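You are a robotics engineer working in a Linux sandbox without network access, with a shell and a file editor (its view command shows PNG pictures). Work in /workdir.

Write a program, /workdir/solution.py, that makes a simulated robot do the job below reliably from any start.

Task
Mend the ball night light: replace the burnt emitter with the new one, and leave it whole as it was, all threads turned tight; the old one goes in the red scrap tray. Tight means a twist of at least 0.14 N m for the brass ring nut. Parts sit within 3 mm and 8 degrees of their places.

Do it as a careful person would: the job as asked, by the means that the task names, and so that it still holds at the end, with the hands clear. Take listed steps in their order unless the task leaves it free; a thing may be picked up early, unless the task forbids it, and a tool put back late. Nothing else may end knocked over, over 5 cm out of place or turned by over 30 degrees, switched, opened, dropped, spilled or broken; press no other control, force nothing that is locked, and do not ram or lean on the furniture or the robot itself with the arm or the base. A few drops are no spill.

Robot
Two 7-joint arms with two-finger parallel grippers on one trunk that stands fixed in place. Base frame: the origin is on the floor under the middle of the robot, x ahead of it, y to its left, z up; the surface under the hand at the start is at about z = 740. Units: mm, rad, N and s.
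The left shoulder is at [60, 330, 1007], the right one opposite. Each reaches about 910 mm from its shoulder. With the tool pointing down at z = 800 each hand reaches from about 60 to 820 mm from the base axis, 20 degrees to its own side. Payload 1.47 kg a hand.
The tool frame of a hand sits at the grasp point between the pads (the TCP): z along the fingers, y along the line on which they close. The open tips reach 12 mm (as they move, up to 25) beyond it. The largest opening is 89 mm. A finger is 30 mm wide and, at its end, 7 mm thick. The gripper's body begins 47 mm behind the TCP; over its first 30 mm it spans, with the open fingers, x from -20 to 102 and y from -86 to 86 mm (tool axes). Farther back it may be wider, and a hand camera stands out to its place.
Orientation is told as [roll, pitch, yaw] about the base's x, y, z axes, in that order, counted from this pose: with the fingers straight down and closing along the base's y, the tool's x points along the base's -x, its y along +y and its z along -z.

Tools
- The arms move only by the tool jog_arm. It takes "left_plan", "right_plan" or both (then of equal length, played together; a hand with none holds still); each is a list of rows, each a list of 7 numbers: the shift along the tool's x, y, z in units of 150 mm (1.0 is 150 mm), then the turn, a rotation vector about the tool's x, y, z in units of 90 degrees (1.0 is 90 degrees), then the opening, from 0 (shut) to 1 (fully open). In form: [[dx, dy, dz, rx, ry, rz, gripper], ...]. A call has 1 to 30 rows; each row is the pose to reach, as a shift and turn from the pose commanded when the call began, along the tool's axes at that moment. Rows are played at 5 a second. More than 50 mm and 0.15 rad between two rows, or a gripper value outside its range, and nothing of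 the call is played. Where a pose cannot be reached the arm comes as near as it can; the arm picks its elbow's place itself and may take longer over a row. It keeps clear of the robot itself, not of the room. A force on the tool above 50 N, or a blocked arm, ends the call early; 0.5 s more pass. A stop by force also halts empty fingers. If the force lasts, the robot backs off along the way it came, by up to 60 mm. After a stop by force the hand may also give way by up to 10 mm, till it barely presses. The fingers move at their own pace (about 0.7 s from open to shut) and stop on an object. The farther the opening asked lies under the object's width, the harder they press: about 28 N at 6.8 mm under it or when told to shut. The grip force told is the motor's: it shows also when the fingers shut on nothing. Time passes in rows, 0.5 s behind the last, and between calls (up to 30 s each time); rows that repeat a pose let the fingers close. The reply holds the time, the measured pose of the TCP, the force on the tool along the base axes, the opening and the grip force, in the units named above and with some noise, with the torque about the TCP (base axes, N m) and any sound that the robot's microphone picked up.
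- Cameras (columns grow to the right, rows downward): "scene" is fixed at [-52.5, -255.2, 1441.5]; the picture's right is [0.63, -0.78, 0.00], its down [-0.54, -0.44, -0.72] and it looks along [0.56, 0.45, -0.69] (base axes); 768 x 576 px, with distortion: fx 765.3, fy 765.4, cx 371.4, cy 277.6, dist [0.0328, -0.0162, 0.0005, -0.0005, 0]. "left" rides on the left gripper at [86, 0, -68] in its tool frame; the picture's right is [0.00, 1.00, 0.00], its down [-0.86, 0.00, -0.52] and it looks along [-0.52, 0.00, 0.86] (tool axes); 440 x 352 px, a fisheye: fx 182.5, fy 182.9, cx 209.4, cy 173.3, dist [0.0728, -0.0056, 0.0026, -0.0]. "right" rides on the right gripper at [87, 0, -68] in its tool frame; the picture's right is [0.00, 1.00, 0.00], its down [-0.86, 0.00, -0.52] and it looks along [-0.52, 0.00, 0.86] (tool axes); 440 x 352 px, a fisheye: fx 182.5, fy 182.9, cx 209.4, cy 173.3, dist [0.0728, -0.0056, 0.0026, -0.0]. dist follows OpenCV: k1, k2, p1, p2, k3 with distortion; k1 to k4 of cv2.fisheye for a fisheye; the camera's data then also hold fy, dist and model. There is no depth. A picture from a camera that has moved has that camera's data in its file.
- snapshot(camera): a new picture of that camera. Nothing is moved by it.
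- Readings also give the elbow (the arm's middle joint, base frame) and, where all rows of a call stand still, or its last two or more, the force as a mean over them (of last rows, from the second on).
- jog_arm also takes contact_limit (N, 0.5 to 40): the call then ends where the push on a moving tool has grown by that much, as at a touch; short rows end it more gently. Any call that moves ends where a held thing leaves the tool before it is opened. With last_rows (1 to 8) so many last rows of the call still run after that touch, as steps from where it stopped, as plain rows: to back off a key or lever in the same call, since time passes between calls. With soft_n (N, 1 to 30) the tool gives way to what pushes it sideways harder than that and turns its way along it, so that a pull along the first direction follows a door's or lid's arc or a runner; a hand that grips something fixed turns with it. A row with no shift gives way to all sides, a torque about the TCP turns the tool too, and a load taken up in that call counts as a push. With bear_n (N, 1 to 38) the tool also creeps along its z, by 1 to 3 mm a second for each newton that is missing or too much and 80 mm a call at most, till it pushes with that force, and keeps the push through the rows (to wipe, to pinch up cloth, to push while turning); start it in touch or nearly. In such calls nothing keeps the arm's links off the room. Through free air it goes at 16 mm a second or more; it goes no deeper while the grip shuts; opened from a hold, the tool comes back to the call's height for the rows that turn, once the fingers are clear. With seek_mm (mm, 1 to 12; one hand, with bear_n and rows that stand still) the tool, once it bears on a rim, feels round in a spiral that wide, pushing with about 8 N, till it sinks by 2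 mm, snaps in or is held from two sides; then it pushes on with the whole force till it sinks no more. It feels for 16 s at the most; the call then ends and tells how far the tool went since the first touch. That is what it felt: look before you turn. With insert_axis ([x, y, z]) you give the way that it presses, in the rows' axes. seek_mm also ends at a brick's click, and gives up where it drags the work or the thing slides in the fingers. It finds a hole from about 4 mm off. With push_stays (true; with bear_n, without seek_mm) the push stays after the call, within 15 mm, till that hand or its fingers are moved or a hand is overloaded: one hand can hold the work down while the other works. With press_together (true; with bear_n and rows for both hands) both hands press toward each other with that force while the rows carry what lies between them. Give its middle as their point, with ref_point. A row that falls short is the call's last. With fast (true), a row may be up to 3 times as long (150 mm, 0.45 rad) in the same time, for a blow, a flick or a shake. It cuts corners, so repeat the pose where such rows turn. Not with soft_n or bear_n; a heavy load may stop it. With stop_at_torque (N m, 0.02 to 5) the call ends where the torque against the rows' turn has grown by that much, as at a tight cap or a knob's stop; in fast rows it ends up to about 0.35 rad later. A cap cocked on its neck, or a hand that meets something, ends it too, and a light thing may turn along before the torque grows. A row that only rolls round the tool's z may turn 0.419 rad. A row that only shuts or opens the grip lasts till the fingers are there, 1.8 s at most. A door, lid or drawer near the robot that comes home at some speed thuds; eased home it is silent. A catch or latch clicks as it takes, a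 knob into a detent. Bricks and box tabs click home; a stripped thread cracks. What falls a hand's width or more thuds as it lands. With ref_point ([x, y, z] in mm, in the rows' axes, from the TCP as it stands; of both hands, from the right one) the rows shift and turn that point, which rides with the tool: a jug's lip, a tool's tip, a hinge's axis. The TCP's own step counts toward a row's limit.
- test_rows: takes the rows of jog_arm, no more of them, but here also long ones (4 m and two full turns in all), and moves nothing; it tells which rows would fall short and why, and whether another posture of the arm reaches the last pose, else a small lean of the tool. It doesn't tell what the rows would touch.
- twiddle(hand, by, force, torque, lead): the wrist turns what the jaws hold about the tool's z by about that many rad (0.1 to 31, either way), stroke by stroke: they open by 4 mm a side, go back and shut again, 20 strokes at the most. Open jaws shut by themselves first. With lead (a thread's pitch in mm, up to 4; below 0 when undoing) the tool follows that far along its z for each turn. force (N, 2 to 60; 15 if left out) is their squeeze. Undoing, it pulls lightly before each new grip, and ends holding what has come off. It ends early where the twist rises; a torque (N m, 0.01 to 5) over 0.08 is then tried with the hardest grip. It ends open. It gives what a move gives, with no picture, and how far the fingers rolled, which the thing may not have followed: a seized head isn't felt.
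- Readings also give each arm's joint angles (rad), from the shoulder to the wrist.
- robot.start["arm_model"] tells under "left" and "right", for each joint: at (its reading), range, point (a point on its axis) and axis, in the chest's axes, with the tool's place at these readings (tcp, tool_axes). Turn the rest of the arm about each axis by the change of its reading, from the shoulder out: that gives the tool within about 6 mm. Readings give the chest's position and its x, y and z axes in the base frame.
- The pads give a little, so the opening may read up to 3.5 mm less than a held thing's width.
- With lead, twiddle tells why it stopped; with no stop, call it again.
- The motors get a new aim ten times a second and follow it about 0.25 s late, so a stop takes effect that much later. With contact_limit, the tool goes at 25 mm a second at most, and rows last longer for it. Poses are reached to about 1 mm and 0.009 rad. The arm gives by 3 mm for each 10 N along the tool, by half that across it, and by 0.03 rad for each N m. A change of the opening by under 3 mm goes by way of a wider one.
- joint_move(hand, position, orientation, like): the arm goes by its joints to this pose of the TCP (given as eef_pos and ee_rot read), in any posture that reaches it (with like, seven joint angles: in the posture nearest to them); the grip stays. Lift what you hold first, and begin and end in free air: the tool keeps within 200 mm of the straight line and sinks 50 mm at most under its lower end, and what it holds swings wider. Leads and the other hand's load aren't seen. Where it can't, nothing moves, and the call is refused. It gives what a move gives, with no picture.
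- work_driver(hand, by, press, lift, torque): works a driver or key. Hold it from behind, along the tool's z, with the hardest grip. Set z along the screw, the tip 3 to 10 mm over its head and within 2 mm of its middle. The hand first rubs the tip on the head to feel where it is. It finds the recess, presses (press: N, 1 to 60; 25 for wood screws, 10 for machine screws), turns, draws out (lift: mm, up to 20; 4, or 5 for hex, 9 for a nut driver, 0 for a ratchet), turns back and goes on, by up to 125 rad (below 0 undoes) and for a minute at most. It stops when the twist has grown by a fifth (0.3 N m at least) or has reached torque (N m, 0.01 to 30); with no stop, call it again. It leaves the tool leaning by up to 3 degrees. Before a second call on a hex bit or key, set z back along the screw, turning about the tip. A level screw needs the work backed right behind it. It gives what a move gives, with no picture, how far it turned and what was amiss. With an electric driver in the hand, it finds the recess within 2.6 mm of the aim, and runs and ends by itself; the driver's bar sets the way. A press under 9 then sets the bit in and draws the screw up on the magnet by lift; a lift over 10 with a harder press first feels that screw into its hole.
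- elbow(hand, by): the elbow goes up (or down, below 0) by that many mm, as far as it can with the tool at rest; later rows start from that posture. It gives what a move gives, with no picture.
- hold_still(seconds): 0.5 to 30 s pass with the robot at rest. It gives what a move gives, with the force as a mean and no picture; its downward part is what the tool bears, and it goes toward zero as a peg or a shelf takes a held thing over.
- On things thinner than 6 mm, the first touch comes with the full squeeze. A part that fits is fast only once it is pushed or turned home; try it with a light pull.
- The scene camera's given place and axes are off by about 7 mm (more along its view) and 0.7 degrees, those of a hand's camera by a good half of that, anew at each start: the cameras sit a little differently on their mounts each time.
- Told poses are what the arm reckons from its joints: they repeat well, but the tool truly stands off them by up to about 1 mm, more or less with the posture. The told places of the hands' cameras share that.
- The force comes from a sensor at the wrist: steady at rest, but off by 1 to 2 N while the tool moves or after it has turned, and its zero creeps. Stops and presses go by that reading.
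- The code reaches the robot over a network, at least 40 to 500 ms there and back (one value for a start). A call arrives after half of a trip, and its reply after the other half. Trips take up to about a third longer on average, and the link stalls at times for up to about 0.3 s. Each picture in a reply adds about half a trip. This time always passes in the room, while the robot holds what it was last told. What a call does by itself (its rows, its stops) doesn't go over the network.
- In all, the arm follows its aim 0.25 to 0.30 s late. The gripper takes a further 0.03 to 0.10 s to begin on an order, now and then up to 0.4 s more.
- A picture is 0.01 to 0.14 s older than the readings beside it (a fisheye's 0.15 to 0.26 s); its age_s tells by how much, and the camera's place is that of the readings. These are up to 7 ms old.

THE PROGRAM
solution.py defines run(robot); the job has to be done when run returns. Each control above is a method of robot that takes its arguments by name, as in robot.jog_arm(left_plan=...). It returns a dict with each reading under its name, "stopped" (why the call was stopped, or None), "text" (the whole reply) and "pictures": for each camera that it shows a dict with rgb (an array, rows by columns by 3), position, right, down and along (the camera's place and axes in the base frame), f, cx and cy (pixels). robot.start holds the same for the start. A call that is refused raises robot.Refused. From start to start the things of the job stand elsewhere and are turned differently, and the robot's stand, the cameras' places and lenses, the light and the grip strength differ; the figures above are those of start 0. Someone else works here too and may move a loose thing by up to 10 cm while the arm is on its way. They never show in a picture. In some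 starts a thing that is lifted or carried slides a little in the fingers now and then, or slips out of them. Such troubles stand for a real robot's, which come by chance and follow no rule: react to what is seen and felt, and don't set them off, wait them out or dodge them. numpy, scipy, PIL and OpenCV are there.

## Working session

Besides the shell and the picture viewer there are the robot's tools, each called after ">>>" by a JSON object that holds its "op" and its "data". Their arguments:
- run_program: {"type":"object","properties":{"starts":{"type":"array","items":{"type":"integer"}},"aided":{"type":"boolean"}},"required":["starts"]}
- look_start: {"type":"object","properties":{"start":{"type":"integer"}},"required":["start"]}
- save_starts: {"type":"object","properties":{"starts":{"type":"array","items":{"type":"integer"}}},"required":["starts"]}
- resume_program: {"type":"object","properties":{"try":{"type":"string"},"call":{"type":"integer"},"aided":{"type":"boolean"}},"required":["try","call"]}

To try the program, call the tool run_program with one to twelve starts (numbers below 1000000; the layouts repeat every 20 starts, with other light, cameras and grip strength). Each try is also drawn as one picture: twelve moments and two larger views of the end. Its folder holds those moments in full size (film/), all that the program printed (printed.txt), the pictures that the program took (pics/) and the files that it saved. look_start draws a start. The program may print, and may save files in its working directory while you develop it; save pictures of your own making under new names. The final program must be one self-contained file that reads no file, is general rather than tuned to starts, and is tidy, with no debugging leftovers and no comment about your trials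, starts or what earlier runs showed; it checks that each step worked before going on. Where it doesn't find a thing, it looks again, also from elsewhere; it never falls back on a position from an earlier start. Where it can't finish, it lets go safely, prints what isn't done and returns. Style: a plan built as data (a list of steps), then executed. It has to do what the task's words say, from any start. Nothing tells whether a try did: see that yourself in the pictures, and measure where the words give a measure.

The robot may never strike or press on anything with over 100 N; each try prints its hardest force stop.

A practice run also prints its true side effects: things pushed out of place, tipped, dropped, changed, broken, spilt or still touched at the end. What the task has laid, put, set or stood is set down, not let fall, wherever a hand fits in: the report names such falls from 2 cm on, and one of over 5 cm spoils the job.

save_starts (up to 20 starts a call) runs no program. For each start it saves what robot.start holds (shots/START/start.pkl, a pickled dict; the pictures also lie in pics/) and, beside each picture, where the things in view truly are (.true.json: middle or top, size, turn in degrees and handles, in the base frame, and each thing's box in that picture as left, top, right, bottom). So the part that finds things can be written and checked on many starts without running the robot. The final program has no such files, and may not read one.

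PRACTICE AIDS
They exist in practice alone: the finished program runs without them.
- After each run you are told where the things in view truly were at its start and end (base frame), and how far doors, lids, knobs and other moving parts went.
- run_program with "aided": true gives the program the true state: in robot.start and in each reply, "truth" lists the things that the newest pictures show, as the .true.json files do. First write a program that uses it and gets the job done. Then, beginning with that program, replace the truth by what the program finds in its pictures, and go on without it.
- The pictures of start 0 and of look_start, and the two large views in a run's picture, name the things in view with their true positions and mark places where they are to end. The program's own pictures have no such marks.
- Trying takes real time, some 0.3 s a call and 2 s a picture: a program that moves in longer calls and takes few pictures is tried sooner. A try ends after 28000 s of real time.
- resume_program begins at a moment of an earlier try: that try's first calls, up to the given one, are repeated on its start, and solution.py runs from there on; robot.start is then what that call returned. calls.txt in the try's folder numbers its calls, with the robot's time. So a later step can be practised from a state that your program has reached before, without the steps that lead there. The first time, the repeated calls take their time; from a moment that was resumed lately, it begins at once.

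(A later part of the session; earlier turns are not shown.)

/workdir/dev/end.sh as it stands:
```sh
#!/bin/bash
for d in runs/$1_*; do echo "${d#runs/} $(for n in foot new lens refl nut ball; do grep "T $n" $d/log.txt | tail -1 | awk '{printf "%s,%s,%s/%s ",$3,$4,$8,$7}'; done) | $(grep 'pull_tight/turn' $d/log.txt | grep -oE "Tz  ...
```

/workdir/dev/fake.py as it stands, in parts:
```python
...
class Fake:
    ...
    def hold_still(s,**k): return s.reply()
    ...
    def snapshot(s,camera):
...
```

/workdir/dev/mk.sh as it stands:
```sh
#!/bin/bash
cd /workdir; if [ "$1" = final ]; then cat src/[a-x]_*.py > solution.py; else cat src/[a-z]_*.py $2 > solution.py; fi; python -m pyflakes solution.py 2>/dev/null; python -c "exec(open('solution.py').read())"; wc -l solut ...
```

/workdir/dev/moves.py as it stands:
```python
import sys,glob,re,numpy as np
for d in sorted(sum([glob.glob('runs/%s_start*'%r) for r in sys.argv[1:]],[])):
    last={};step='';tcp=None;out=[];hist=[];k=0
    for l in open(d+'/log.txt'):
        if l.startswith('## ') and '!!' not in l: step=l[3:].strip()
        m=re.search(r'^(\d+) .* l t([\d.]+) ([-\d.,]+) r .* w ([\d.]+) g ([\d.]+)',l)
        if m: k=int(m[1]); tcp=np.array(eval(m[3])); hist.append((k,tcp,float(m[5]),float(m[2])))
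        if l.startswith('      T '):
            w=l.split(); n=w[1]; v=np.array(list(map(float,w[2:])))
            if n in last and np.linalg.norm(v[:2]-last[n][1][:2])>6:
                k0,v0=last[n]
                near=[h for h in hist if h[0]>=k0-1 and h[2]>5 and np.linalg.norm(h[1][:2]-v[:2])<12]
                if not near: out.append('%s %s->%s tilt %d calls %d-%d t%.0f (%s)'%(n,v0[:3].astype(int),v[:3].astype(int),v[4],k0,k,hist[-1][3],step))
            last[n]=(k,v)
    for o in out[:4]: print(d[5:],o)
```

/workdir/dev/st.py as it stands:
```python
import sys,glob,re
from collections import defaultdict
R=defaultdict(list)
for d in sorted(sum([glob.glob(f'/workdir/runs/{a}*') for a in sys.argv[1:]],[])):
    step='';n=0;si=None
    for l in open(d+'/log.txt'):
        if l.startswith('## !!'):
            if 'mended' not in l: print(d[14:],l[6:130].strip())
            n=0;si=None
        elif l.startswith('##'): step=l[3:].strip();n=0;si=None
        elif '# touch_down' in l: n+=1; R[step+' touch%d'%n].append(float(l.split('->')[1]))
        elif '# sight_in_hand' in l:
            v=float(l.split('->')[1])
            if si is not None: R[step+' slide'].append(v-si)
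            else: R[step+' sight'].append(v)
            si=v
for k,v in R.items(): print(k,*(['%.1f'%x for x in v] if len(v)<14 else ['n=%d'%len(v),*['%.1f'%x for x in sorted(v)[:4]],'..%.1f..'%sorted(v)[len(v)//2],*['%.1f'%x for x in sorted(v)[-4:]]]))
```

>>> {"op": "run_program", "data": {"starts": [112,132,96,80,82,83,84,85,86,87,88,93], "aided": true}}

```text
start 112: the program ran to its end; ended at 493 s after 297 calls; force stops 0; side effects: none; picture: runs/029_start112/film.png
truly, at the start (base frame, mm): night light foot middle [708.0, 33.0, 770.0], turned -128.0 degrees; silver reflector middle [708.0, 33.0, 803.0], turned -128.0 degrees; new emitter middle [582.0, -75.0, 751.0], turned 117.0 degrees; brass ring nut middle [708.0, 33.0, 783.0], turned -128.0 degrees; night light ball middle [708.0, 33.0, 834.0], turned -128.0 degrees; red scrap tray top [700.0, -170.0, 752.0], turned 89.0 degrees; red scrap tray middle [700.0, -170.0, 759.0], turned 89.0 degrees
truly, at the end (base frame, mm): night light foot middle [690.0, 41.0, 770.0], turned -127.0 degrees; silver reflector middle [690.0, 41.0, 803.0], turned -125.0 degrees; brass ring nut middle [690.0, 41.0, 783.0], turned 92.0 degrees; night light ball middle [690.0, 41.0, 834.0], turned -123.0 degrees; burnt emitter middle [701.0, -171.0, 759.0], turned -167.0 degrees; red scrap tray top [700.0, -170.0, 752.0], turned 89.0 degrees; green project board middle [718.0, 39.0, 748.0], turned -92.0 degrees; red scrap tray middle [700.0, -170.0, 759.0], turned 89.0 degrees; night light leaflet middle [1029.0, 123.0, 873.0], turned -74.0 degrees
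The night light is mended.

start 132: the program ran to its end; ended at 507 s after 312 calls; force stops 0; side effects: none; picture: runs/029_start132/film.png
truly, at the start (base frame, mm): night light foot middle [708.0, 33.0, 770.0], turned -128.0 degrees; silver reflector middle [708.0, 33.0, 803.0], turned -128.0 degrees; new emitter middle [582.0, -75.0, 751.0], turned 117.0 degrees; brass ring nut middle [708.0, 33.0, 783.0], turned -128.0 degrees; night light ball middle [708.0, 33.0, 834.0], turned -128.0 degrees; red scrap tray top [700.0, -170.0, 752.0], turned 89.0 degrees; green project board middle [718.0, 39.0, 748.0], turned -92.0 degrees
truly, at the end (base frame, mm): night light foot middle [692.0, 41.0, 770.0], turned -127.0 degrees; silver reflector middle [692.0, 40.0, 803.0], turned -127.0 degrees; brass ring nut middle [692.0, 41.0, 783.0], turned 96.0 degrees; night light ball middle [692.0, 40.0, 834.0], turned -127.0 degrees; burnt emitter middle [704.0, -171.0, 759.0], turned -178.0 degrees; red scrap tray top [700.0, -170.0, 752.0], turned 89.0 degrees; green project board middle [718.0, 39.0, 748.0], turned -92.0 degrees; red scrap tray middle [700.0, -170.0, 759.0], turned 89.0 degrees; night light leaflet middle [1029.0, 123.0, 873.0], turned -74.0 degrees
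The night light is mended.

start 96: the program ran to its end; ended at 497 s after 266 calls; force stops 0; side effects: none; picture: runs/029_start96/film.png
truly, at the start (base frame, mm): night light foot middle [533.0, 97.0, 770.0], turned -57.0 degrees; silver reflector middle [533.0, 97.0, 803.0], turned -57.0 degrees; new emitter middle [619.0, 4.0, 755.0], turned -93.0 degrees; brass ring nut middle [533.0, 97.0, 783.0], turned -57.0 degrees; night light ball middle [533.0, 97.0, 834.0], turned -57.0 degrees; red scrap tray top [559.0, -110.0, 752.0], turned -32.0 degrees; red scrap tray middle [559.0, -110.0, 759.0], turned -32.0 degrees; green project board middle [570.0, 91.0, 748.0], turned -85.0 degrees; night light leaflet middle [893.0, 15.0, 873.0], turned -104.0 degrees
truly, at the end (base frame, mm): night light foot middle [533.0, 97.0, 770.0], turned -57.0 degrees; silver reflector middle [532.0, 97.0, 803.0], turned -57.0 degrees; brass ring nut middle [533.0, 97.0, 783.0], turned 161.0 degrees; night light ball middle [532.0, 97.0, 834.0], turned -57.0 degrees; burnt emitter middle [560.0, -110.0, 759.0], turned -49.0 degrees; red scrap tray top [559.0, -110.0, 752.0], turned -32.0 degrees; green project board middle [570.0, 90.0, 748.0], turned -85.0 degrees; red scrap tray middle [559.0, -110.0, 759.0], turned -32.0 degrees; night light leaflet middle [893.0, 15.0, 873.0], turned -104.0 degrees
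The night light is mended.

start 80: the program ran to its end; ended at 480 s after 264 calls; force stops 0; side effects: none; picture: runs/029_start80/film.png
truly, at the start (base frame, mm): night light foot middle [383.0, 83.0, 770.0], turned -41.0 degrees; silver reflector middle [383.0, 83.0, 803.0], turned -41.0 degrees; new emitter middle [337.0, -101.0, 755.0], turned 61.0 degrees; brass ring nut middle [383.0, 83.0, 783.0], turned -41.0 degrees; night light ball middle [383.0, 83.0, 834.0], turned -41.0 degrees; red scrap tray top [481.0, -59.0, 752.0], turned 5.0 degrees; red scrap tray middle [481.0, -59.0, 759.0], turned 5.0 degrees; green project board middle [425.0, 12.0, 748.0], turned -87.0 degrees; night light leaflet middle [716.0, 41.0, 873.0], turned -99.0 degrees
truly, at the end (base frame, mm): night light foot middle [383.0, 83.0, 770.0], turned -41.0 degrees; silver reflector middle [383.0, 84.0, 803.0], turned -40.0 degrees; brass ring nut middle [383.0, 83.0, 783.0], turned -180.0 degrees; night light ball middle [383.0, 84.0, 834.0], turned -41.0 degrees; burnt emitter middle [481.0, -59.0, 759.0], turned 16.0 degrees; red scrap tray top [481.0, -59.0, 752.0], turned 5.0 degrees; green project board middle [425.0, 12.0, 748.0], turned -87.0 degrees; red scrap tray middle [481.0, -59.0, 759.0], turned 5.0 degrees; night light leaflet middle [716.0, 41.0, 873.0], turned -99.0 degrees
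The night light is mended.

start 82: the program ran to its end; ended at 493 s after 292 calls; force stops 0; side effects: none; picture: runs/029_start82/film.png
truly, at the start (base frame, mm): night light foot middle [446.0, 211.0, 770.0], turned -69.0 degrees; silver reflector middle [446.0, 211.0, 803.0], turned -69.0 degrees; new emitter middle [427.0, -28.0, 755.0], turned 56.0 degrees; brass ring nut middle [446.0, 211.0, 783.0], turned -69.0 degrees; night light ball middle [446.0, 211.0, 834.0], turned -69.0 degrees; red scrap tray top [488.0, 90.0, 752.0], turned 174.0 degrees; red scrap tray middle [488.0, 90.0, 759.0], turned 174.0 degrees; green project board middle [457.0, 146.0, 748.0], turned -94.0 degrees; night light leaflet middle [765.0, 195.0, 873.0], turned -83.0 degrees
truly, at the end (base frame, mm): night light foot middle [446.0, 212.0, 770.0], turned -69.0 degrees; silver reflector middle [445.0, 212.0, 803.0], turned -72.0 degrees; brass ring nut middle [446.0, 212.0, 783.0], turned 150.0 degrees; night light ball middle [445.0, 212.0, 834.0], turned -69.0 degrees; burnt emitter middle [487.0, 90.0, 759.0], turned -41.0 degrees; red scrap tray top [488.0, 90.0, 752.0], turned 174.0 degrees; green project board middle [457.0, 146.0, 748.0], turned -94.0 degrees; red scrap tray middle [488.0, 90.0, 759.0], turned 174.0 degrees; night light leaflet middle [765.0, 195.0, 873.0], turned -83.0 degrees
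Could not plug in the new emitter: the new emitter is not between the fingers
The night light is mended.

start 83: the program ran to its end; ended at 455 s after 261 calls; force stops 0; side effects: none; picture: runs/029_start83/film.png
truly, at the start (base frame, mm): night light foot middle [393.0, 108.0, 770.0], turned -53.0 degrees; silver reflector middle [393.0, 108.0, 803.0], turned -53.0 degrees; new emitter middle [521.0, 58.0, 755.0], turned 55.0 degrees; brass ring nut middle [393.0, 108.0, 783.0], turned -53.0 degrees; night light ball middle [393.0, 108.0, 834.0], turned -53.0 degrees; red scrap tray top [480.0, -36.0, 752.0], turned 123.0 degrees; red scrap tray middle [480.0, -36.0, 759.0], turned 123.0 degrees; green project board middle [445.0, 137.0, 748.0], turned -87.0 degrees; night light leaflet middle [737.0, 33.0, 873.0], turned -82.0 degrees
truly, at the end (base frame, mm): night light foot middle [392.0, 108.0, 770.0], turned -53.0 degrees; silver reflector middle [391.0, 108.0, 803.0], turned -54.0 degrees; brass ring nut middle [392.0, 108.0, 783.0], turned 160.0 degrees; night light ball middle [391.0, 108.0, 834.0], turned -54.0 degrees; burnt emitter middle [480.0, -36.0, 759.0], turned -60.0 degrees; red scrap tray top [480.0, -36.0, 752.0], turned 123.0 degrees; green project board middle [445.0, 137.0, 748.0], turned -87.0 degrees; red scrap tray middle [480.0, -36.0, 759.0], turned 123.0 degrees; night light leaflet middle [737.0, 33.0, 873.0], turned -82.0 degrees
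The night light is mended.

start 84: the program ran to its end; ended at 540 s after 264 calls; force stops 0; side effects: none; picture: runs/029_start84/film.png
truly, at the start (base frame, mm): night light foot middle [425.0, 117.0, 770.0], turned -43.0 degrees; silver reflector middle [425.0, 117.0, 803.0], turned -43.0 degrees; new emitter middle [537.0, 48.0, 755.0], turned -34.0 degrees; brass ring nut middle [425.0, 117.0, 783.0], turned -43.0 degrees; night light ball middle [425.0, 117.0, 834.0], turned -43.0 degrees; red scrap tray top [359.0, -143.0, 752.0], turned -19.0 degrees; red scrap tray middle [359.0, -143.0, 759.0], turned -19.0 degrees; green project board middle [444.0, 79.0, 748.0], turned -89.0 degrees; night light leaflet middle [732.0, 38.0, 873.0], turned -79.0 degrees
truly, at the end (base frame, mm): night light foot middle [425.0, 117.0, 770.0], turned -43.0 degrees; silver reflector middle [425.0, 117.0, 803.0], turned -43.0 degrees; brass ring nut middle [425.0, 117.0, 783.0], turned -173.0 degrees; night light ball middle [425.0, 117.0, 834.0], turned -43.0 degrees; burnt emitter middle [360.0, -144.0, 759.0], turned -9.0 degrees; red scrap tray top [360.0, -143.0, 752.0], turned -19.0 degrees; green project board middle [445.0, 79.0, 748.0], turned -89.0 degrees; red scrap tray middle [360.0, -143.0, 759.0], turned -19.0 degrees; night light leaflet middle [732.0, 38.0, 873.0], turned -79.0 degrees
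The night light is mended.

start 85: the program ran to its end; ended at 589 s after 300 calls; force stops 0; side effects: none; picture: runs/029_start85/film.png
truly, at the start (base frame, mm): night light foot middle [408.0, 99.0, 770.0], turned -109.0 degrees; silver reflector middle [408.0, 99.0, 803.0], turned -109.0 degrees; new emitter middle [316.0, -144.0, 755.0], turned -91.0 degrees; brass ring nut middle [408.0, 99.0, 783.0], turned -109.0 degrees; night light ball middle [408.0, 99.0, 834.0], turned -109.0 degrees; red scrap tray top [416.0, -34.0, 752.0], turned 139.0 degrees; red scrap tray middle [416.0, -34.0, 759.0], turned 139.0 degrees; night light leaflet middle [706.0, 143.0, 873.0], turned -78.0 degrees; green project board middle [379.0, 62.0, 748.0], turned -91.0 degrees
truly, at the end (base frame, mm): night light foot middle [407.0, 99.0, 770.0], turned -109.0 degrees; silver reflector middle [408.0, 99.0, 803.0], turned -109.0 degrees; brass ring nut middle [407.0, 99.0, 783.0], turned 117.0 degrees; night light ball middle [408.0, 99.0, 834.0], turned -109.0 degrees; burnt emitter middle [417.0, -34.0, 759.0], turned -98.0 degrees; red scrap tray top [417.0, -34.0, 752.0], turned 139.0 degrees; green project board middle [379.0, 61.0, 748.0], turned -91.0 degrees; red scrap tray middle [417.0, -34.0, 759.0], turned 139.0 degrees; night light leaflet middle [706.0, 143.0, 873.0], turned -78.0 degrees
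The night light is mended.

start 86: the program ran to its end; ended at 471 s after 285 calls; force stops 0; side effects: none; picture: runs/029_start86/film.png
truly, at the start (base frame, mm): night light foot middle [452.0, 63.0, 770.0], turned -83.0 degrees; silver reflector middle [452.0, 63.0, 803.0], turned -83.0 degrees; new emitter middle [348.0, 91.0, 755.0], turned -104.0 degrees; brass ring nut middle [452.0, 63.0, 783.0], turned -83.0 degrees; night light ball middle [452.0, 63.0, 834.0], turned -83.0 degrees; red scrap tray top [348.0, -105.0, 752.0], turned 160.0 degrees; green project board middle [420.0, 96.0, 748.0], turned -95.0 degrees; red scrap tray middle [348.0, -105.0, 759.0], turned 160.0 degrees; night light leaflet middle [730.0, 28.0, 873.0], turned -78.0 degrees
truly, at the end (base frame, mm): night light foot middle [451.0, 64.0, 770.0], turned -83.0 degrees; silver reflector middle [451.0, 64.0, 803.0], turned -83.0 degrees; brass ring nut middle [451.0, 64.0, 783.0], turned 132.0 degrees; night light ball middle [451.0, 64.0, 834.0], turned -84.0 degrees; burnt emitter middle [348.0, -105.0, 759.0], turned -53.0 degrees; red scrap tray top [348.0, -105.0, 752.0], turned 160.0 degrees; green project board middle [421.0, 96.0, 748.0], turned -95.0 degrees; red scrap tray middle [348.0, -105.0, 759.0], turned 160.0 degrees; night light leaflet middle [730.0, 28.0, 873.0], turned -78.0 degrees
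Could not put back the lens: the lens is not between the fingers
The night light is mended.

start 87: the program ran to its end; ended at 516 s after 287 calls; force stops 0; side effects: none; picture: runs/029_start87/film.png
truly, at the start (base frame, mm): night light foot middle [402.0, 93.0, 770.0], turned -114.0 degrees; silver reflector middle [402.0, 93.0, 803.0], turned -114.0 degrees; new emitter middle [281.0, -30.0, 755.0], turned 7.0 degrees; brass ring nut middle [402.0, 93.0, 783.0], turned -114.0 degrees; night light ball middle [402.0, 93.0, 834.0], turned -114.0 degrees; red scrap tray top [330.0, -137.0, 752.0], turned -18.0 degrees; red scrap tray middle [330.0, -137.0, 759.0], turned -18.0 degrees; green project board middle [391.0, 53.0, 748.0], turned -99.0 degrees; night light leaflet middle [730.0, 144.0, 873.0], turned -89.0 degrees
truly, at the end (base frame, mm): night light foot middle [402.0, 94.0, 770.0], turned -115.0 degrees; silver reflector middle [402.0, 94.0, 803.0], turned -116.0 degrees; brass ring nut middle [402.0, 94.0, 783.0], turned 103.0 degrees; night light ball middle [402.0, 94.0, 834.0], turned -115.0 degrees; burnt emitter middle [330.0, -137.0, 759.0], turned -82.0 degrees; red scrap tray top [330.0, -137.0, 752.0], turned -18.0 degrees; green project board middle [391.0, 53.0, 748.0], turned -99.0 degrees; red scrap tray middle [330.0, -137.0, 759.0], turned -18.0 degrees; night light leaflet middle [730.0, 144.0, 873.0], turned -89.0 degrees
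Could not put back the lens: the lens is not between the fingers
The night light is mended.

start 88: the program ran to its end; ended at 529 s after 302 calls; force stops 0; side effects: none; picture: runs/029_start88/film.png
truly, at the start (base frame, mm): night light foot middle [501.0, 28.0, 770.0], turned -113.0 degrees; silver reflector middle [501.0, 28.0, 803.0], turned -113.0 degrees; new emitter middle [281.0, -39.0, 747.0], turned 59.0 degrees; brass ring nut middle [501.0, 28.0, 783.0], turned -113.0 degrees; night light ball middle [501.0, 28.0, 834.0], turned -113.0 degrees; red scrap tray top [401.0, -133.0, 752.0], turned -35.0 degrees; red scrap tray middle [401.0, -133.0, 759.0], turned -35.0 degrees; green project board middle [447.0, 79.0, 748.0], turned -92.0 degrees
truly, at the end (base frame, mm): night light foot middle [502.0, 28.0, 770.0], turned -114.0 degrees; silver reflector middle [502.0, 28.0, 803.0], turned -115.0 degrees; brass ring nut middle [502.0, 28.0, 783.0], turned 100.0 degrees; night light ball middle [502.0, 28.0, 834.0], turned -113.0 degrees; burnt emitter middle [401.0, -134.0, 759.0], turned -98.0 degrees; red scrap tray top [401.0, -133.0, 752.0], turned -35.0 degrees; green project board middle [447.0, 79.0, 748.0], turned -92.0 degrees; night light leaflet middle [735.0, 99.0, 873.0], turned -79.0 degrees; red scrap tray middle [401.0, -133.0, 759.0], turned -35.0 degrees
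Could not screw the ring nut tight: the ring nut is not between the fingers
The night light is mended.

start 93: the program ran to its end; ended at 499 s after 284 calls; force stops 0; side effects: none; picture: runs/029_start93/film.png
truly, at the start (base frame, mm): night light foot middle [442.0, 135.0, 770.0], turned -72.0 degrees; silver reflector middle [442.0, 135.0, 803.0], turned -72.0 degrees; new emitter middle [298.0, 65.0, 747.0], turned 176.0 degrees; brass ring nut middle [442.0, 135.0, 783.0], turned -72.0 degrees; night light ball middle [442.0, 135.0, 834.0], turned -72.0 degrees; red scrap tray top [408.0, -99.0, 752.0], turned -179.0 degrees; red scrap tray middle [408.0, -99.0, 759.0], turned -179.0 degrees; green project board middle [473.0, 124.0, 748.0], turned -90.0 degrees; night light leaflet middle [743.0, 87.0, 873.0], turned -100.0 degrees
truly, at the end (base frame, mm): night light foot middle [441.0, 136.0, 770.0], turned -72.0 degrees; silver reflector middle [441.0, 136.0, 803.0], turned -71.0 degrees; brass ring nut middle [441.0, 136.0, 783.0], turned 153.0 degrees; night light ball middle [441.0, 136.0, 834.0], turned -72.0 degrees; burnt emitter middle [408.0, -99.0, 759.0], turned -27.0 degrees; red scrap tray top [408.0, -99.0, 752.0], turned -179.0 degrees; green project board middle [473.0, 124.0, 748.0], turned -90.0 degrees; red scrap tray middle [408.0, -99.0, 759.0], turned -179.0 degrees; night light leaflet middle [743.0, 87.0, 873.0], turned -100.0 degrees
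The night light is mended.
```

```bash
cd /workdir; dev/end.sh 029; python dev/moves.py 029 | grep -v burnt; python dev/st.py 029 | tail -13; dev/mk.sh final
```

```text
029_start112 690,41,748/0 690,41,786/0 690,40,795/0 690,41,784/0 690,41,775/0 690,41,814/0  | .14 .17 .18 .21 .23 
029_start132 692,41,748/0 692,41,786/0 691,40,796/0 692,40,784/0 692,41,775/0 692,40,814/0  | .1 .13 .09 .1 .11 .15 .16 .18 
029_start80 383,83,786/0 383,83,795/0 383,84,784/0 383,83,775/0 383,84,814/0  | .15 .18 .19 .19 
029_start82 446,212,748/0 446,212,786/0 445,212,796/0 445,212,784/0 446,212,775/0 445,212,814/0  | .2 .22 .25 
029_start83 392,108,748/0 392,108,786/0 392,108,796/0 391,108,784/0 392,108,775/0 391,108,814/0  | .17 .2 .23 
029_start84 425,117,786/0 425,117,796/0 425,117,784/0 425,117,775/0 425,117,814/0  | .14 .18 .22 
029_start85 407,99,748/0 407,99,786/0 407,99,795/0 408,99,784/0 407,99,775/0 408,99,814/0  | .12 .17 .17 .2 .22 
029_start86 451,64,748/0 451,64,786/0 452,63,795/0 451,64,784/0 451,64,775/0 451,64,814/0  | .15 .19 .21 
029_start87 402,94,748/0 402,94,786/0 403,93,796/0 402,94,784/0 402,94,775/0 402,94,814/0  | .01 .16 .21 .22 .17 .23 
029_start88 502,28,748/0 502,28,786/0 501,28,796/0 502,28,784/0 502,28,775/0 502,28,814/0  | .14 .17 .21 .22 
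029_start93 441,136,748/0 441,136,786/0 441,136,795/0 441,136,784/0 441,136,775/0 441,136,814/0  | .12 .15 .17 .18 .17 .05 -0.05 .24 
029_start96 533,97,748/0 533,97,786/0 532,97,796/0 532,97,784/0 533,97,775/0 532,97,814/0  | .13 .16 .2 .05 .21 .24 
029_start86 lens [479 -48 754]->[509   8 754] tilt 0 calls 103-153 t259 (put back the lens)
029_start87 lens [494 164 754]->[484 222 754] tilt 0 calls 102-152 t283 (put back the lens)
take off the ball touch1 -2.4 -0.5 -0.7 -0.7 -0.7 -0.3 -0.5 -0.1 0.6 -0.7 -0.5 -0.1
unscrew the ring nut touch1 -0.1 -0.1 -0.4 -0.1 -0.2 5.6 -0.4 -0.2 0.1 1.3 0.2 -0.4
take off the reflector touch1 0.4 7.6 -0.4 -0.2 -0.2 0.2 -0.0 0.0 -0.0 0.2 0.2 0.2
take off the lens touch1 0.4 0.3 0.7 0.5 0.5 -0.6 0.5 0.4 -0.1 0.1 0.5 0.2
put the burnt emitter in the scrap tray touch1 -0.1 0.1 -0.2 0.3 0.3 0.2 0.3 -0.0 0.1 -0.1 -0.2 0.3
plug in the new emitter touch1 5.9 4.1 5.0 4.9 4.9 4.4 4.6 4.9 4.6 4.7 4.3 4.2
plug in the new emitter touch2 -0.1 -0.3 -0.4 -0.8 0.0 -0.1 -0.6 -0.1 -0.3 0.2 -0.2 -0.4
put back the lens touch1 -0.7 1.6 -1.0 0.8 -0.5 -1.1 -1.1 1.0 -1.2 -1.2 -0.9 -1.3
put back the lens touch2 -0.5 -1.0 -0.8 -1.3 -0.5 -0.3 -1.0 -0.4 -0.8 -0.5 -0.5 -0.7
put back the reflector touch1 0.6 -0.0 0.2 0.1 -0.0 -0.0 -0.1 0.1 -0.0 -0.0 0.0 0.8
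put back the reflector touch2 -0.8 -0.8 -0.4 -1.5 -0.5 -0.5 -1.1 -0.3 -0.6 -0.7 -0.5 -1.0
screw the ring nut tight touch1 5.4 7.2 4.6 4.7 4.8 4.8 4.7 4.7 4.7 4.5 4.9 5.2
snap on the ball touch1 -0.9 -0.5 -1.2 -0.7 -0.6 -0.3 -1.3 0.7 -0.7 -0.6 -0.8 -0.7
1201 solution.py
```

>>> {"op": "run_program", "data": {"starts": [61,62,67,89,90,91,95,97,98,99,114,152]}}

```text
start 61: the program ran to its end; ended at 453 s after 266 calls; force stops 0; side effects: none; picture: runs/030_start61/film.png
truly, at the start (base frame, mm): night light foot middle [350.0, 53.0, 770.0], turned -104.0 degrees; silver reflector middle [350.0, 53.0, 803.0], turned -104.0 degrees; new emitter middle [352.0, -175.0, 755.0], turned 156.0 degrees; brass ring nut middle [350.0, 53.0, 783.0], turned -104.0 degrees; night light ball middle [350.0, 53.0, 834.0], turned -104.0 degrees; red scrap tray top [507.0, -18.0, 752.0], turned 89.0 degrees; red scrap tray middle [507.0, -18.0, 759.0], turned 89.0 degrees; green project board middle [404.0, 12.0, 748.0], turned -84.0 degrees; night light leaflet middle [719.0, -3.0, 873.0], turned -99.0 degrees
truly, at the end (base frame, mm): night light foot middle [350.0, 54.0, 770.0], turned -106.0 degrees; silver reflector middle [350.0, 54.0, 803.0], turned -105.0 degrees; brass ring nut middle [350.0, 54.0, 783.0], turned 112.0 degrees; night light ball middle [350.0, 54.0, 834.0], turned -104.0 degrees; burnt emitter middle [507.0, -19.0, 759.0], turned -133.0 degrees; red scrap tray top [507.0, -18.0, 752.0], turned 89.0 degrees; green project board middle [405.0, 12.0, 748.0], turned -84.0 degrees; red scrap tray middle [507.0, -18.0, 759.0], turned 89.0 degrees; night light leaflet middle [719.0, -3.0, 873.0], turned -99.0 degrees
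The night light is mended.

start 62: the program ran to its end; ended at 511 s after 263 calls; force stops 0; side effects: none; picture: runs/030_start62/film.png
truly, at the start (base frame, mm): night light foot middle [446.0, 211.0, 770.0], turned -69.0 degrees; silver reflector middle [446.0, 211.0, 803.0], turned -69.0 degrees; new emitter middle [427.0, -29.0, 755.0], turned 56.0 degrees; brass ring nut middle [446.0, 211.0, 783.0], turned -69.0 degrees; night light ball middle [446.0, 211.0, 834.0], turned -69.0 degrees; red scrap tray top [488.0, 90.0, 752.0], turned 174.0 degrees; red scrap tray middle [488.0, 90.0, 759.0], turned 174.0 degrees; green project board middle [457.0, 146.0, 748.0], turned -94.0 degrees; night light leaflet middle [765.0, 195.0, 873.0], turned -83.0 degrees
truly, at the end (base frame, mm): night light foot middle [445.0, 212.0, 770.0], turned -69.0 degrees; silver reflector middle [445.0, 212.0, 803.0], turned -74.0 degrees; brass ring nut middle [445.0, 212.0, 783.0], turned 148.0 degrees; night light ball middle [445.0, 212.0, 834.0], turned -69.0 degrees; burnt emitter middle [488.0, 90.0, 759.0], turned -41.0 degrees; red scrap tray top [488.0, 90.0, 752.0], turned 174.0 degrees; green project board middle [457.0, 146.0, 748.0], turned -94.0 degrees; red scrap tray middle [488.0, 90.0, 759.0], turned 174.0 degrees; night light leaflet middle [765.0, 195.0, 873.0], turned -83.0 degrees
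The night light is mended.

start 67: the program ran to its end; ended at 441 s after 263 calls; force stops 0; side effects: none; picture: runs/030_start67/film.png
truly, at the start (base frame, mm): night light foot middle [402.0, 93.0, 770.0], turned -114.0 degrees; silver reflector middle [402.0, 93.0, 803.0], turned -114.0 degrees; new emitter middle [281.0, -30.0, 755.0], turned 7.0 degrees; brass ring nut middle [402.0, 93.0, 783.0], turned -114.0 degrees; night light ball middle [402.0, 93.0, 834.0], turned -114.0 degrees; red scrap tray top [330.0, -137.0, 752.0], turned -18.0 degrees; red scrap tray middle [330.0, -137.0, 759.0], turned -18.0 degrees; green project board middle [391.0, 53.0, 748.0], turned -99.0 degrees; night light leaflet middle [730.0, 144.0, 873.0], turned -89.0 degrees
truly, at the end (base frame, mm): night light foot middle [400.0, 95.0, 770.0], turned -114.0 degrees; silver reflector middle [400.0, 95.0, 803.0], turned -114.0 degrees; brass ring nut middle [400.0, 95.0, 783.0], turned 114.0 degrees; night light ball middle [400.0, 95.0, 834.0], turned -115.0 degrees; burnt emitter middle [329.0, -136.0, 759.0], turned -82.0 degrees; red scrap tray top [330.0, -137.0, 752.0], turned -18.0 degrees; green project board middle [391.0, 53.0, 748.0], turned -99.0 degrees; red scrap tray middle [330.0, -137.0, 759.0], turned -18.0 degrees; night light leaflet middle [730.0, 144.0, 873.0], turned -89.0 degrees
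The night light is mended.

start 89: the program ran to its end; ended at 580 s after 322 calls; force stops 0; side effects: none; picture: runs/030_start89/film.png
truly, at the start (base frame, mm): night light foot middle [375.0, 98.0, 770.0], turned -100.0 degrees; silver reflector middle [375.0, 98.0, 803.0], turned -100.0 degrees; new emitter middle [502.0, 88.0, 755.0], turned 22.0 degrees; brass ring nut middle [375.0, 98.0, 783.0], turned -100.0 degrees; night light ball middle [375.0, 98.0, 834.0], turned -100.0 degrees; red scrap tray top [373.0, -114.0, 752.0], turned -35.0 degrees; red scrap tray middle [373.0, -114.0, 759.0], turned -35.0 degrees; night light leaflet middle [687.0, 103.0, 873.0], turned -92.0 degrees; green project board middle [428.0, 101.0, 748.0], turned -92.0 degrees
truly, at the end (base frame, mm): night light foot middle [373.0, 99.0, 770.0], turned -92.0 degrees; silver reflector middle [372.0, 100.0, 803.0], turned -94.0 degrees; brass ring nut middle [373.0, 99.0, 783.0], turned -106.0 degrees; night light ball middle [372.0, 100.0, 834.0], turned -101.0 degrees; burnt emitter middle [373.0, -114.0, 759.0], turned -76.0 degrees; red scrap tray top [373.0, -114.0, 752.0], turned -35.0 degrees; green project board middle [429.0, 101.0, 748.0], turned -92.0 degrees; red scrap tray middle [373.0, -114.0, 759.0], turned -35.0 degrees; night light leaflet middle [687.0, 103.0, 873.0], turned -92.0 degrees
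Could not unscrew the ring nut: the ring nut does not come off
The night light is mended.

start 90: the program ran to its end; ended at 525 s after 300 calls; force stops 0; side effects: none; picture: runs/030_start90/film.png
truly, at the start (base frame, mm): night light foot middle [436.0, 117.0, 770.0], turned -149.0 degrees; silver reflector middle [436.0, 117.0, 803.0], turned -149.0 degrees; new emitter middle [322.0, -148.0, 747.0], turned -23.0 degrees; brass ring nut middle [436.0, 117.0, 783.0], turned -149.0 degrees; night light ball middle [436.0, 117.0, 834.0], turned -149.0 degrees; red scrap tray top [422.0, -137.0, 752.0], turned 24.0 degrees; red scrap tray middle [422.0, -137.0, 759.0], turned 24.0 degrees; green project board middle [466.0, 88.0, 748.0], turned -90.0 degrees; night light leaflet middle [764.0, -35.0, 873.0], turned -86.0 degrees
truly, at the end (base frame, mm): night light foot middle [434.0, 117.0, 770.0], turned -148.0 degrees; silver reflector middle [434.0, 117.0, 803.0], turned -148.0 degrees; brass ring nut middle [434.0, 117.0, 783.0], turned 50.0 degrees; night light ball middle [434.0, 117.0, 834.0], turned -148.0 degrees; burnt emitter middle [423.0, -136.0, 759.0], turned -80.0 degrees; red scrap tray top [423.0, -137.0, 752.0], turned 24.0 degrees; green project board middle [467.0, 88.0, 748.0], turned -90.0 degrees; red scrap tray middle [423.0, -137.0, 759.0], turned 24.0 degrees; night light leaflet middle [764.0, -35.0, 873.0], turned -86.0 degrees
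Could not put back the lens: stopped in row 5 (left hand): the held thing left the tool; the commanded pose is now the measured one
The night light is mended.

start 91: the program ran to its end; ended at 537 s after 275 calls; force stops 0; side effects: none; picture: runs/030_start91/film.png
truly, at the start (base frame, mm): night light foot middle [455.0, 65.0, 770.0], turned -102.0 degrees; silver reflector middle [455.0, 65.0, 803.0], turned -102.0 degrees; new emitter middle [336.0, 48.0, 755.0], turned -126.0 degrees; brass ring nut middle [455.0, 65.0, 783.0], turned -102.0 degrees; night light ball middle [455.0, 65.0, 834.0], turned -102.0 degrees; red scrap tray top [462.0, -82.0, 752.0], turned -90.0 degrees; red scrap tray middle [462.0, -82.0, 759.0], turned -90.0 degrees; green project board middle [412.0, 108.0, 748.0], turned -90.0 degrees; night light leaflet middle [681.0, 126.0, 873.0], turned -93.0 degrees
truly, at the end (base frame, mm): night light foot middle [454.0, 67.0, 770.0], turned -101.0 degrees; silver reflector middle [454.0, 67.0, 803.0], turned -97.0 degrees; brass ring nut middle [454.0, 67.0, 783.0], turned 121.0 degrees; night light ball middle [454.0, 67.0, 834.0], turned -102.0 degrees; burnt emitter middle [461.0, -82.0, 759.0], turned -141.0 degrees; red scrap tray top [462.0, -82.0, 752.0], turned -90.0 degrees; green project board middle [412.0, 108.0, 748.0], turned -90.0 degrees; red scrap tray middle [462.0, -82.0, 759.0], turned -90.0 degrees; night light leaflet middle [681.0, 126.0, 873.0], turned -93.0 degrees
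The night light is mended.

start 95: the program ran to its end; ended at 486 s after 262 calls; force stops 0; side effects: none; picture: runs/030_start95/film.png
truly, at the start (base frame, mm): night light foot middle [366.0, 92.0, 770.0], turned -74.0 degrees; silver reflector middle [366.0, 92.0, 803.0], turned -74.0 degrees; new emitter middle [460.0, 97.0, 755.0], turned 131.0 degrees; brass ring nut middle [366.0, 92.0, 783.0], turned -74.0 degrees; night light ball middle [366.0, 92.0, 834.0], turned -74.0 degrees; red scrap tray top [360.0, -162.0, 752.0], turned -82.0 degrees; night light leaflet middle [718.0, 166.0, 873.0], turned -100.0 degrees; red scrap tray middle [360.0, -162.0, 759.0], turned -82.0 degrees; green project board middle [413.0, 62.0, 748.0], turned -94.0 degrees
truly, at the end (base frame, mm): night light foot middle [365.0, 93.0, 770.0], turned -75.0 degrees; silver reflector middle [365.0, 93.0, 803.0], turned -74.0 degrees; brass ring nut middle [365.0, 93.0, 783.0], turned 147.0 degrees; night light ball middle [365.0, 93.0, 834.0], turned -75.0 degrees; burnt emitter middle [361.0, -163.0, 759.0], turned -101.0 degrees; red scrap tray top [360.0, -162.0, 752.0], turned -82.0 degrees; green project board middle [414.0, 62.0, 748.0], turned -94.0 degrees; red scrap tray middle [360.0, -162.0, 759.0], turned -82.0 degrees; night light leaflet middle [718.0, 166.0, 873.0], turned -100.0 degrees
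The night light is mended.

start 97: the program ran to its end; ended at 442 s after 261 calls; force stops 0; side effects: none; picture: runs/030_start97/film.png
truly, at the start (base frame, mm): night light foot middle [459.0, 121.0, 770.0], turned -147.0 degrees; silver reflector middle [459.0, 121.0, 803.0], turned -147.0 degrees; new emitter middle [417.0, 18.0, 755.0], turned -160.0 degrees; brass ring nut middle [459.0, 121.0, 783.0], turned -147.0 degrees; night light ball middle [459.0, 121.0, 834.0], turned -147.0 degrees; red scrap tray top [306.0, -75.0, 752.0], turned -170.0 degrees; red scrap tray middle [306.0, -75.0, 759.0], turned -170.0 degrees; green project board middle [429.0, 78.0, 748.0], turned -94.0 degrees; night light leaflet middle [738.0, 119.0, 873.0], turned -92.0 degrees
truly, at the end (base frame, mm): night light foot middle [459.0, 121.0, 770.0], turned -147.0 degrees; silver reflector middle [459.0, 121.0, 803.0], turned -148.0 degrees; brass ring nut middle [459.0, 121.0, 783.0], turned 80.0 degrees; night light ball middle [459.0, 121.0, 834.0], turned -147.0 degrees; burnt emitter middle [306.0, -75.0, 759.0], turned -92.0 degrees; red scrap tray top [307.0, -75.0, 752.0], turned -170.0 degrees; green project board middle [429.0, 78.0, 748.0], turned -94.0 degrees; night light leaflet middle [738.0, 119.0, 873.0], turned -92.0 degrees; red scrap tray middle [307.0, -75.0, 759.0], turned -170.0 degrees
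The night light is mended.

start 98: the program ran to its end; ended at 492 s after 264 calls; force stops 0; side effects: none; picture: runs/030_start98/film.png
truly, at the start (base frame, mm): night light foot middle [449.0, 61.0, 770.0], turned -77.0 degrees; silver reflector middle [449.0, 61.0, 803.0], turned -77.0 degrees; new emitter middle [554.0, 30.0, 755.0], turned 138.0 degrees; brass ring nut middle [449.0, 61.0, 783.0], turned -77.0 degrees; night light ball middle [449.0, 61.0, 834.0], turned -77.0 degrees; red scrap tray top [504.0, -81.0, 752.0], turned -107.0 degrees; red scrap tray middle [504.0, -81.0, 759.0], turned -107.0 degrees; green project board middle [464.0, 66.0, 748.0], turned -85.0 degrees
truly, at the end (base frame, mm): night light foot middle [448.0, 62.0, 770.0], turned -77.0 degrees; silver reflector middle [449.0, 62.0, 803.0], turned -76.0 degrees; brass ring nut middle [448.0, 62.0, 783.0], turned 145.0 degrees; night light ball middle [449.0, 62.0, 834.0], turned -77.0 degrees; burnt emitter middle [505.0, -81.0, 759.0], turned -137.0 degrees; red scrap tray top [504.0, -81.0, 752.0], turned -107.0 degrees; green project board middle [464.0, 67.0, 748.0], turned -85.0 degrees; red scrap tray middle [504.0, -81.0, 759.0], turned -107.0 degrees; night light leaflet middle [773.0, 163.0, 873.0], turned -103.0 degrees
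The night light is mended.

start 99: the program ran to its end; ended at 460 s after 264 calls; force stops 0; side effects: none; picture: runs/030_start99/film.png
truly, at the start (base frame, mm): night light foot middle [428.0, 118.0, 770.0], turned -69.0 degrees; silver reflector middle [428.0, 118.0, 803.0], turned -69.0 degrees; new emitter middle [359.0, -102.0, 755.0], turned -48.0 degrees; brass ring nut middle [428.0, 118.0, 783.0], turned -69.0 degrees; night light ball middle [428.0, 118.0, 834.0], turned -69.0 degrees; red scrap tray top [481.0, -84.0, 752.0], turned -113.0 degrees; red scrap tray middle [481.0, -84.0, 759.0], turned -113.0 degrees; night light leaflet middle [750.0, -73.0, 873.0], turned -88.0 degrees; green project board middle [457.0, 74.0, 748.0], turned -98.0 degrees
truly, at the end (base frame, mm): night light foot middle [427.0, 119.0, 770.0], turned -71.0 degrees; silver reflector middle [426.0, 119.0, 803.0], turned -36.0 degrees; brass ring nut middle [427.0, 119.0, 783.0], turned 155.0 degrees; night light ball middle [426.0, 119.0, 834.0], turned -69.0 degrees; burnt emitter middle [481.0, -84.0, 759.0], turned -135.0 degrees; red scrap tray top [481.0, -84.0, 752.0], turned -113.0 degrees; green project board middle [457.0, 75.0, 748.0], turned -98.0 degrees; red scrap tray middle [481.0, -84.0, 759.0], turned -113.0 degrees; night light leaflet middle [750.0, -73.0, 873.0], turned -88.0 degrees
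The night light is mended.

start 114: the program ran to its end; ended at 479 s after 294 calls; force stops 0; side effects: none; picture: runs/030_start114/film.png
truly, at the start (base frame, mm): night light foot middle [371.0, 16.0, 770.0], turned -112.0 degrees; silver reflector middle [371.0, 16.0, 803.0], turned -112.0 degrees; new emitter middle [243.0, -191.0, 747.0], turned 16.0 degrees; brass ring nut middle [371.0, 16.0, 783.0], turned -112.0 degrees; night light ball middle [371.0, 16.0, 834.0], turned -112.0 degrees; red scrap tray top [521.0, -29.0, 752.0], turned -46.0 degrees; night light leaflet middle [723.0, -46.0, 873.0], turned -87.0 degrees; green project board middle [412.0, 8.0, 748.0], turned -90.0 degrees; red scrap tray middle [521.0, -29.0, 759.0], turned -46.0 degrees
truly, at the end (base frame, mm): night light foot middle [371.0, 17.0, 770.0], turned -112.0 degrees; silver reflector middle [371.0, 17.0, 803.0], turned -110.0 degrees; brass ring nut middle [371.0, 17.0, 783.0], turned 106.0 degrees; night light ball middle [371.0, 17.0, 834.0], turned -113.0 degrees; burnt emitter middle [520.0, -28.0, 759.0], turned -105.0 degrees; red scrap tray top [521.0, -29.0, 752.0], turned -46.0 degrees; green project board middle [412.0, 8.0, 748.0], turned -90.0 degrees; red scrap tray middle [521.0, -29.0, 759.0], turned -46.0 degrees; night light leaflet middle [723.0, -46.0, 873.0], turned -87.0 degrees
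Could not lay the new emitter ready: the left arm does not reach [ 245. -262.  886.]
The night light is mended.

start 152: the program ran to its end; ended at 603 s after 313 calls; force stops 0; side effects: none; picture: runs/030_start152/film.png
truly, at the start (base frame, mm): night light foot middle [708.0, 33.0, 770.0], turned -128.0 degrees; silver reflector middle [708.0, 33.0, 803.0], turned -128.0 degrees; new emitter middle [582.0, -75.0, 751.0], turned 117.0 degrees; brass ring nut middle [708.0, 33.0, 783.0], turned -128.0 degrees; night light ball middle [708.0, 33.0, 834.0], turned -128.0 degrees; red scrap tray top [700.0, -170.0, 752.0], turned 89.0 degrees; red scrap tray middle [700.0, -170.0, 759.0], turned 89.0 degrees
truly, at the end (base frame, mm): night light foot middle [691.0, 40.0, 770.0], turned -127.0 degrees; silver reflector middle [691.0, 40.0, 803.0], turned -127.0 degrees; brass ring nut middle [691.0, 40.0, 783.0], turned 100.0 degrees; night light ball middle [691.0, 40.0, 834.0], turned -128.0 degrees; burnt emitter middle [702.0, -172.0, 759.0], turned -176.0 degrees; red scrap tray top [700.0, -170.0, 752.0], turned 89.0 degrees; green project board middle [718.0, 39.0, 748.0], turned -92.0 degrees; red scrap tray middle [700.0, -170.0, 759.0], turned 89.0 degrees; night light leaflet middle [1029.0, 123.0, 873.0], turned -74.0 degrees
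The night light is mended.
```

```bash
cd /workdir && cp solution.py dev/final_030.py; ls runs/030_start89 runs/030_start89/pics | head -20; sed -n '40,100p' runs/030_start89/calls.txt | cut -c1-200 | head -12
```

```text
runs/030_start89:
calls.txt
film
film.png
pics
printed.txt
solution.py

runs/030_start89/pics:
000_left.json
000_left.png
000_right.json
000_right.png
000_scene.json
000_scene.png
005_left.json
005_left.png
008_left.json
008_left.png
010_left.json
40 75.4 s jog_arm
41 76.5 s jog_arm
42 77.6 s jog_arm
43 78.5 s jog_arm
44 82.4 s jog_arm
45 86.1 s jog_arm
46 87.2 s jog_arm
47 90.1 s jog_arm
48 91.2 s jog_arm
49 93.0 s jog_arm
50 93.9 s jog_arm
51 97.7 s jog_arm
```

View /workdir/runs/030_start89/film.png

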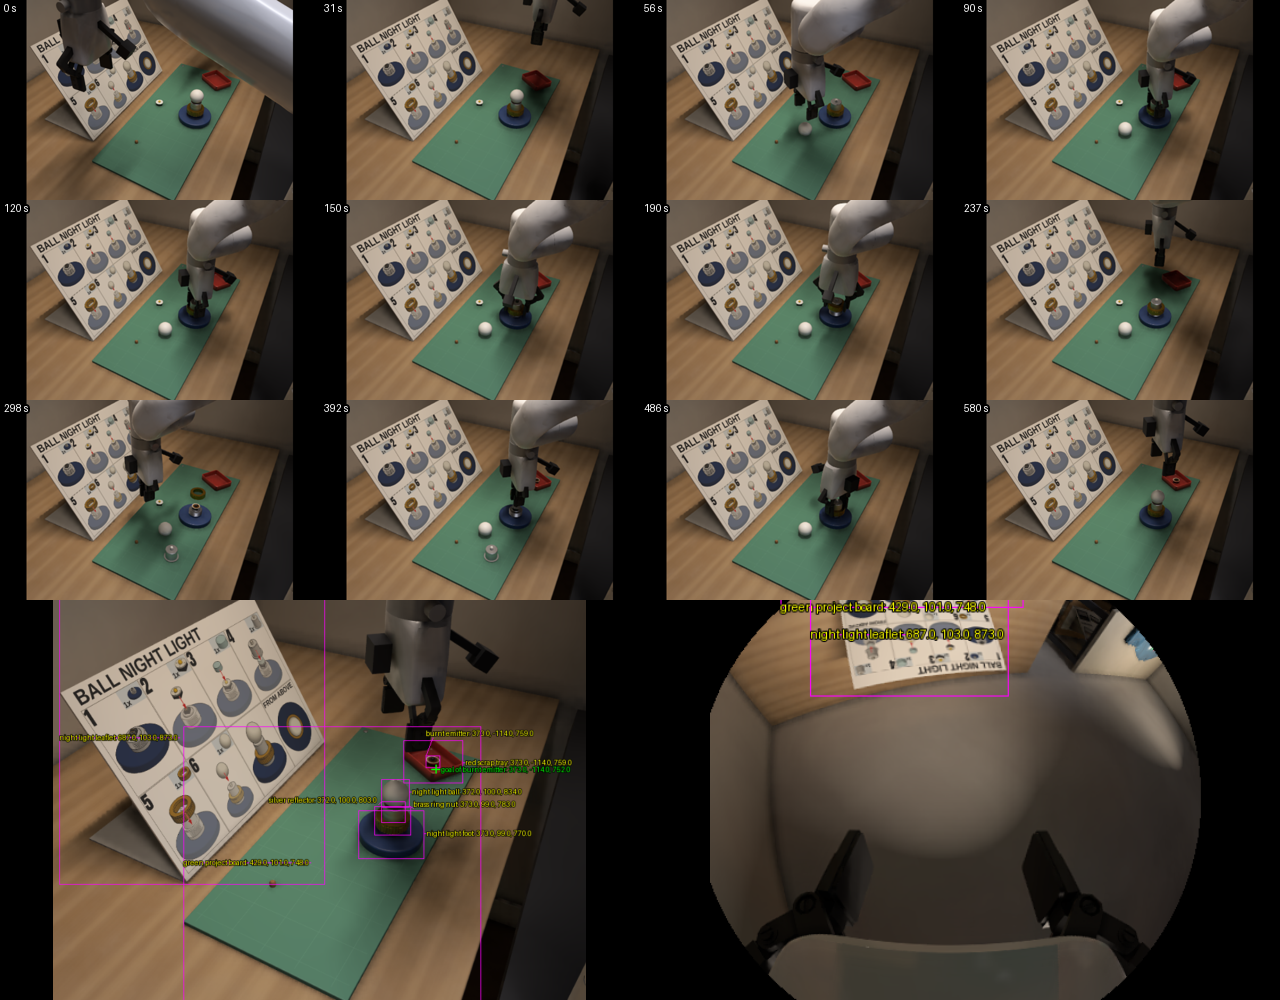

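```bash
cd /workdir && sed -n '28,135p' runs/030_start89/calls.txt | awk '{printf "%s:%s%s ", $1,$2,($4=="jog_arm"?"":"S")}'; cat > solution.py <<'E'
import numpy as np
def show(r):
    print([r.get('left_'+k) for k in('eef_pos','ee_rot','ft_force','wrist_torque','grip_width','grasp_force')])
def tr(r):
    t=r.get('truth') or []
    if isinstance(t,dict): t=t.get('things',[])
    print([(x['name'][-4:],x['centre'],x['yaw'],x['tilt']) for x in t if 'centre' in x and x['name'][-3:] in('oot','nut','tor')])
def run(robot):
    show(robot.start); show(robot.hold_still(seconds=1)); tr(robot.snapshot(camera='left')); tr(robot.snapshot(camera='scene'))
E
```

```text
28:50.5 29:53.3 30:54.4 31:56.1 32:57.8 33:57.9S 34:61.3 35:63.1 36:64.0 37:67.7 38:71.4 39:72.5 40:75.4 41:76.5 42:77.6 43:78.5 44:82.4 45:86.1 46:87.2 47:90.1 48:91.2 49:93.0 50:93.9 51:97.7 52:101.4 53:102.7 54:105.6 55:106.7 56:107.8 57:108.7 58:112.5 59:116.2 60:117.3 61:120.1 62:121.2 63:122.5 64:123.4 65:127.1 66:130.8 67:132.5 68:134.0 69:135.1 70:138.0 71:139.1 72:140.9 73:141.8 74:146.3 75:150.1 76:152.6 77:154.1 78:155.6 79:158.5 80:159.6 81:161.2 82:162.1 83:166.0 84:169.7 85:171.3 86:172.9 87:174.0 88:176.8 89:177.9 90:179.1 91:180.0 92:184.2 93:188.1 94:189.8 95:191.4 96:192.5 97:195.4 98:196.5 99:197.6 100:198.5 101:202.3 102:206.0 103:207.7 104:209.2 105:210.2 106:213.3 107:214.4 108:215.5 109:216.4 110:220.2 111:223.9 112:224.9 113:226.6 114:233.3 115:234.2 116:234.3S 117:236.7 118:236.8S 119:239.5 120:239.6S 121:241.6 122:241.9S 123:244.1 124:244.2S 125:247.4 126:248.7 127:250.4 128:251.9 129:253.6 130:253.8S 131:255.0 132:259.5 133:262.2 134:263.5 135:265.4 
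```

>>> {"op": "resume_program", "data": {"try": "030_start89", "call": 76, "aided": true}}

```text
start 89: the program ran to its end; ended at 155 s after 3 calls; force stops 0; side effects: night ring is still touched; picture: runs/031_start89/film.png
truly, at the start (base frame, mm): night light foot middle [375.0, 98.0, 770.0], turned -100.0 degrees; silver reflector middle [375.0, 98.0, 803.0], turned -100.0 degrees; new emitter middle [502.0, 88.0, 755.0], turned 22.0 degrees; brass ring nut middle [375.0, 98.0, 783.0], turned -100.0 degrees; night light ball middle [375.0, 98.0, 834.0], turned -100.0 degrees; red scrap tray top [373.0, -114.0, 752.0], turned -35.0 degrees; red scrap tray middle [373.0, -114.0, 759.0], turned -35.0 degrees; night light leaflet middle [687.0, 103.0, 873.0], turned -92.0 degrees; green project board middle [428.0, 101.0, 748.0], turned -92.0 degrees
truly, at the end (base frame, mm): night light foot middle [373.0, 100.0, 770.0], turned -11.0 degrees; silver reflector middle [374.0, 98.0, 804.0], turned -8.0 degrees; new emitter middle [502.0, 88.0, 755.0], turned 22.0 degrees; brass ring nut middle [375.0, 97.0, 799.0], turned -158.0 degrees; night light ball middle [427.0, 201.0, 768.0], turned -83.0 degrees; red scrap tray top [373.0, -114.0, 752.0], turned -35.0 degrees; green project board middle [428.0, 101.0, 748.0], turned -92.0 degrees; red scrap tray middle [373.0, -114.0, 759.0], turned -35.0 degrees; night light leaflet middle [687.0, 103.0, 873.0], turned -92.0 degrees
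[[373.6, 99.6, 814.6], [0.0, 0.0, -1.517], [1.2, 2.0, -5.6], [0.04, 0.35, -0.01], 51.1, 16.2]
[[373.6, 99.4, 814.7], [0.0, -0.002, -1.517], [0.9, 2.2, -6.0], [0.01, 0.34, 0.0], 51.1, 15.8]
[('foot', [373.0, 100.0, 770.0], -11.0, 0), ('ctor', [374.0, 98.0, 804.0], -8.0, 4), (' nut', [375.0, 97.0, 799.0], -158.0, 1)]
[('foot', [373.0, 100.0, 770.0], -11.0, 0), ('ctor', [374.0, 98.0, 804.0], -8.0, 4), (' nut', [375.0, 97.0, 799.0], -158.0, 1)]
```

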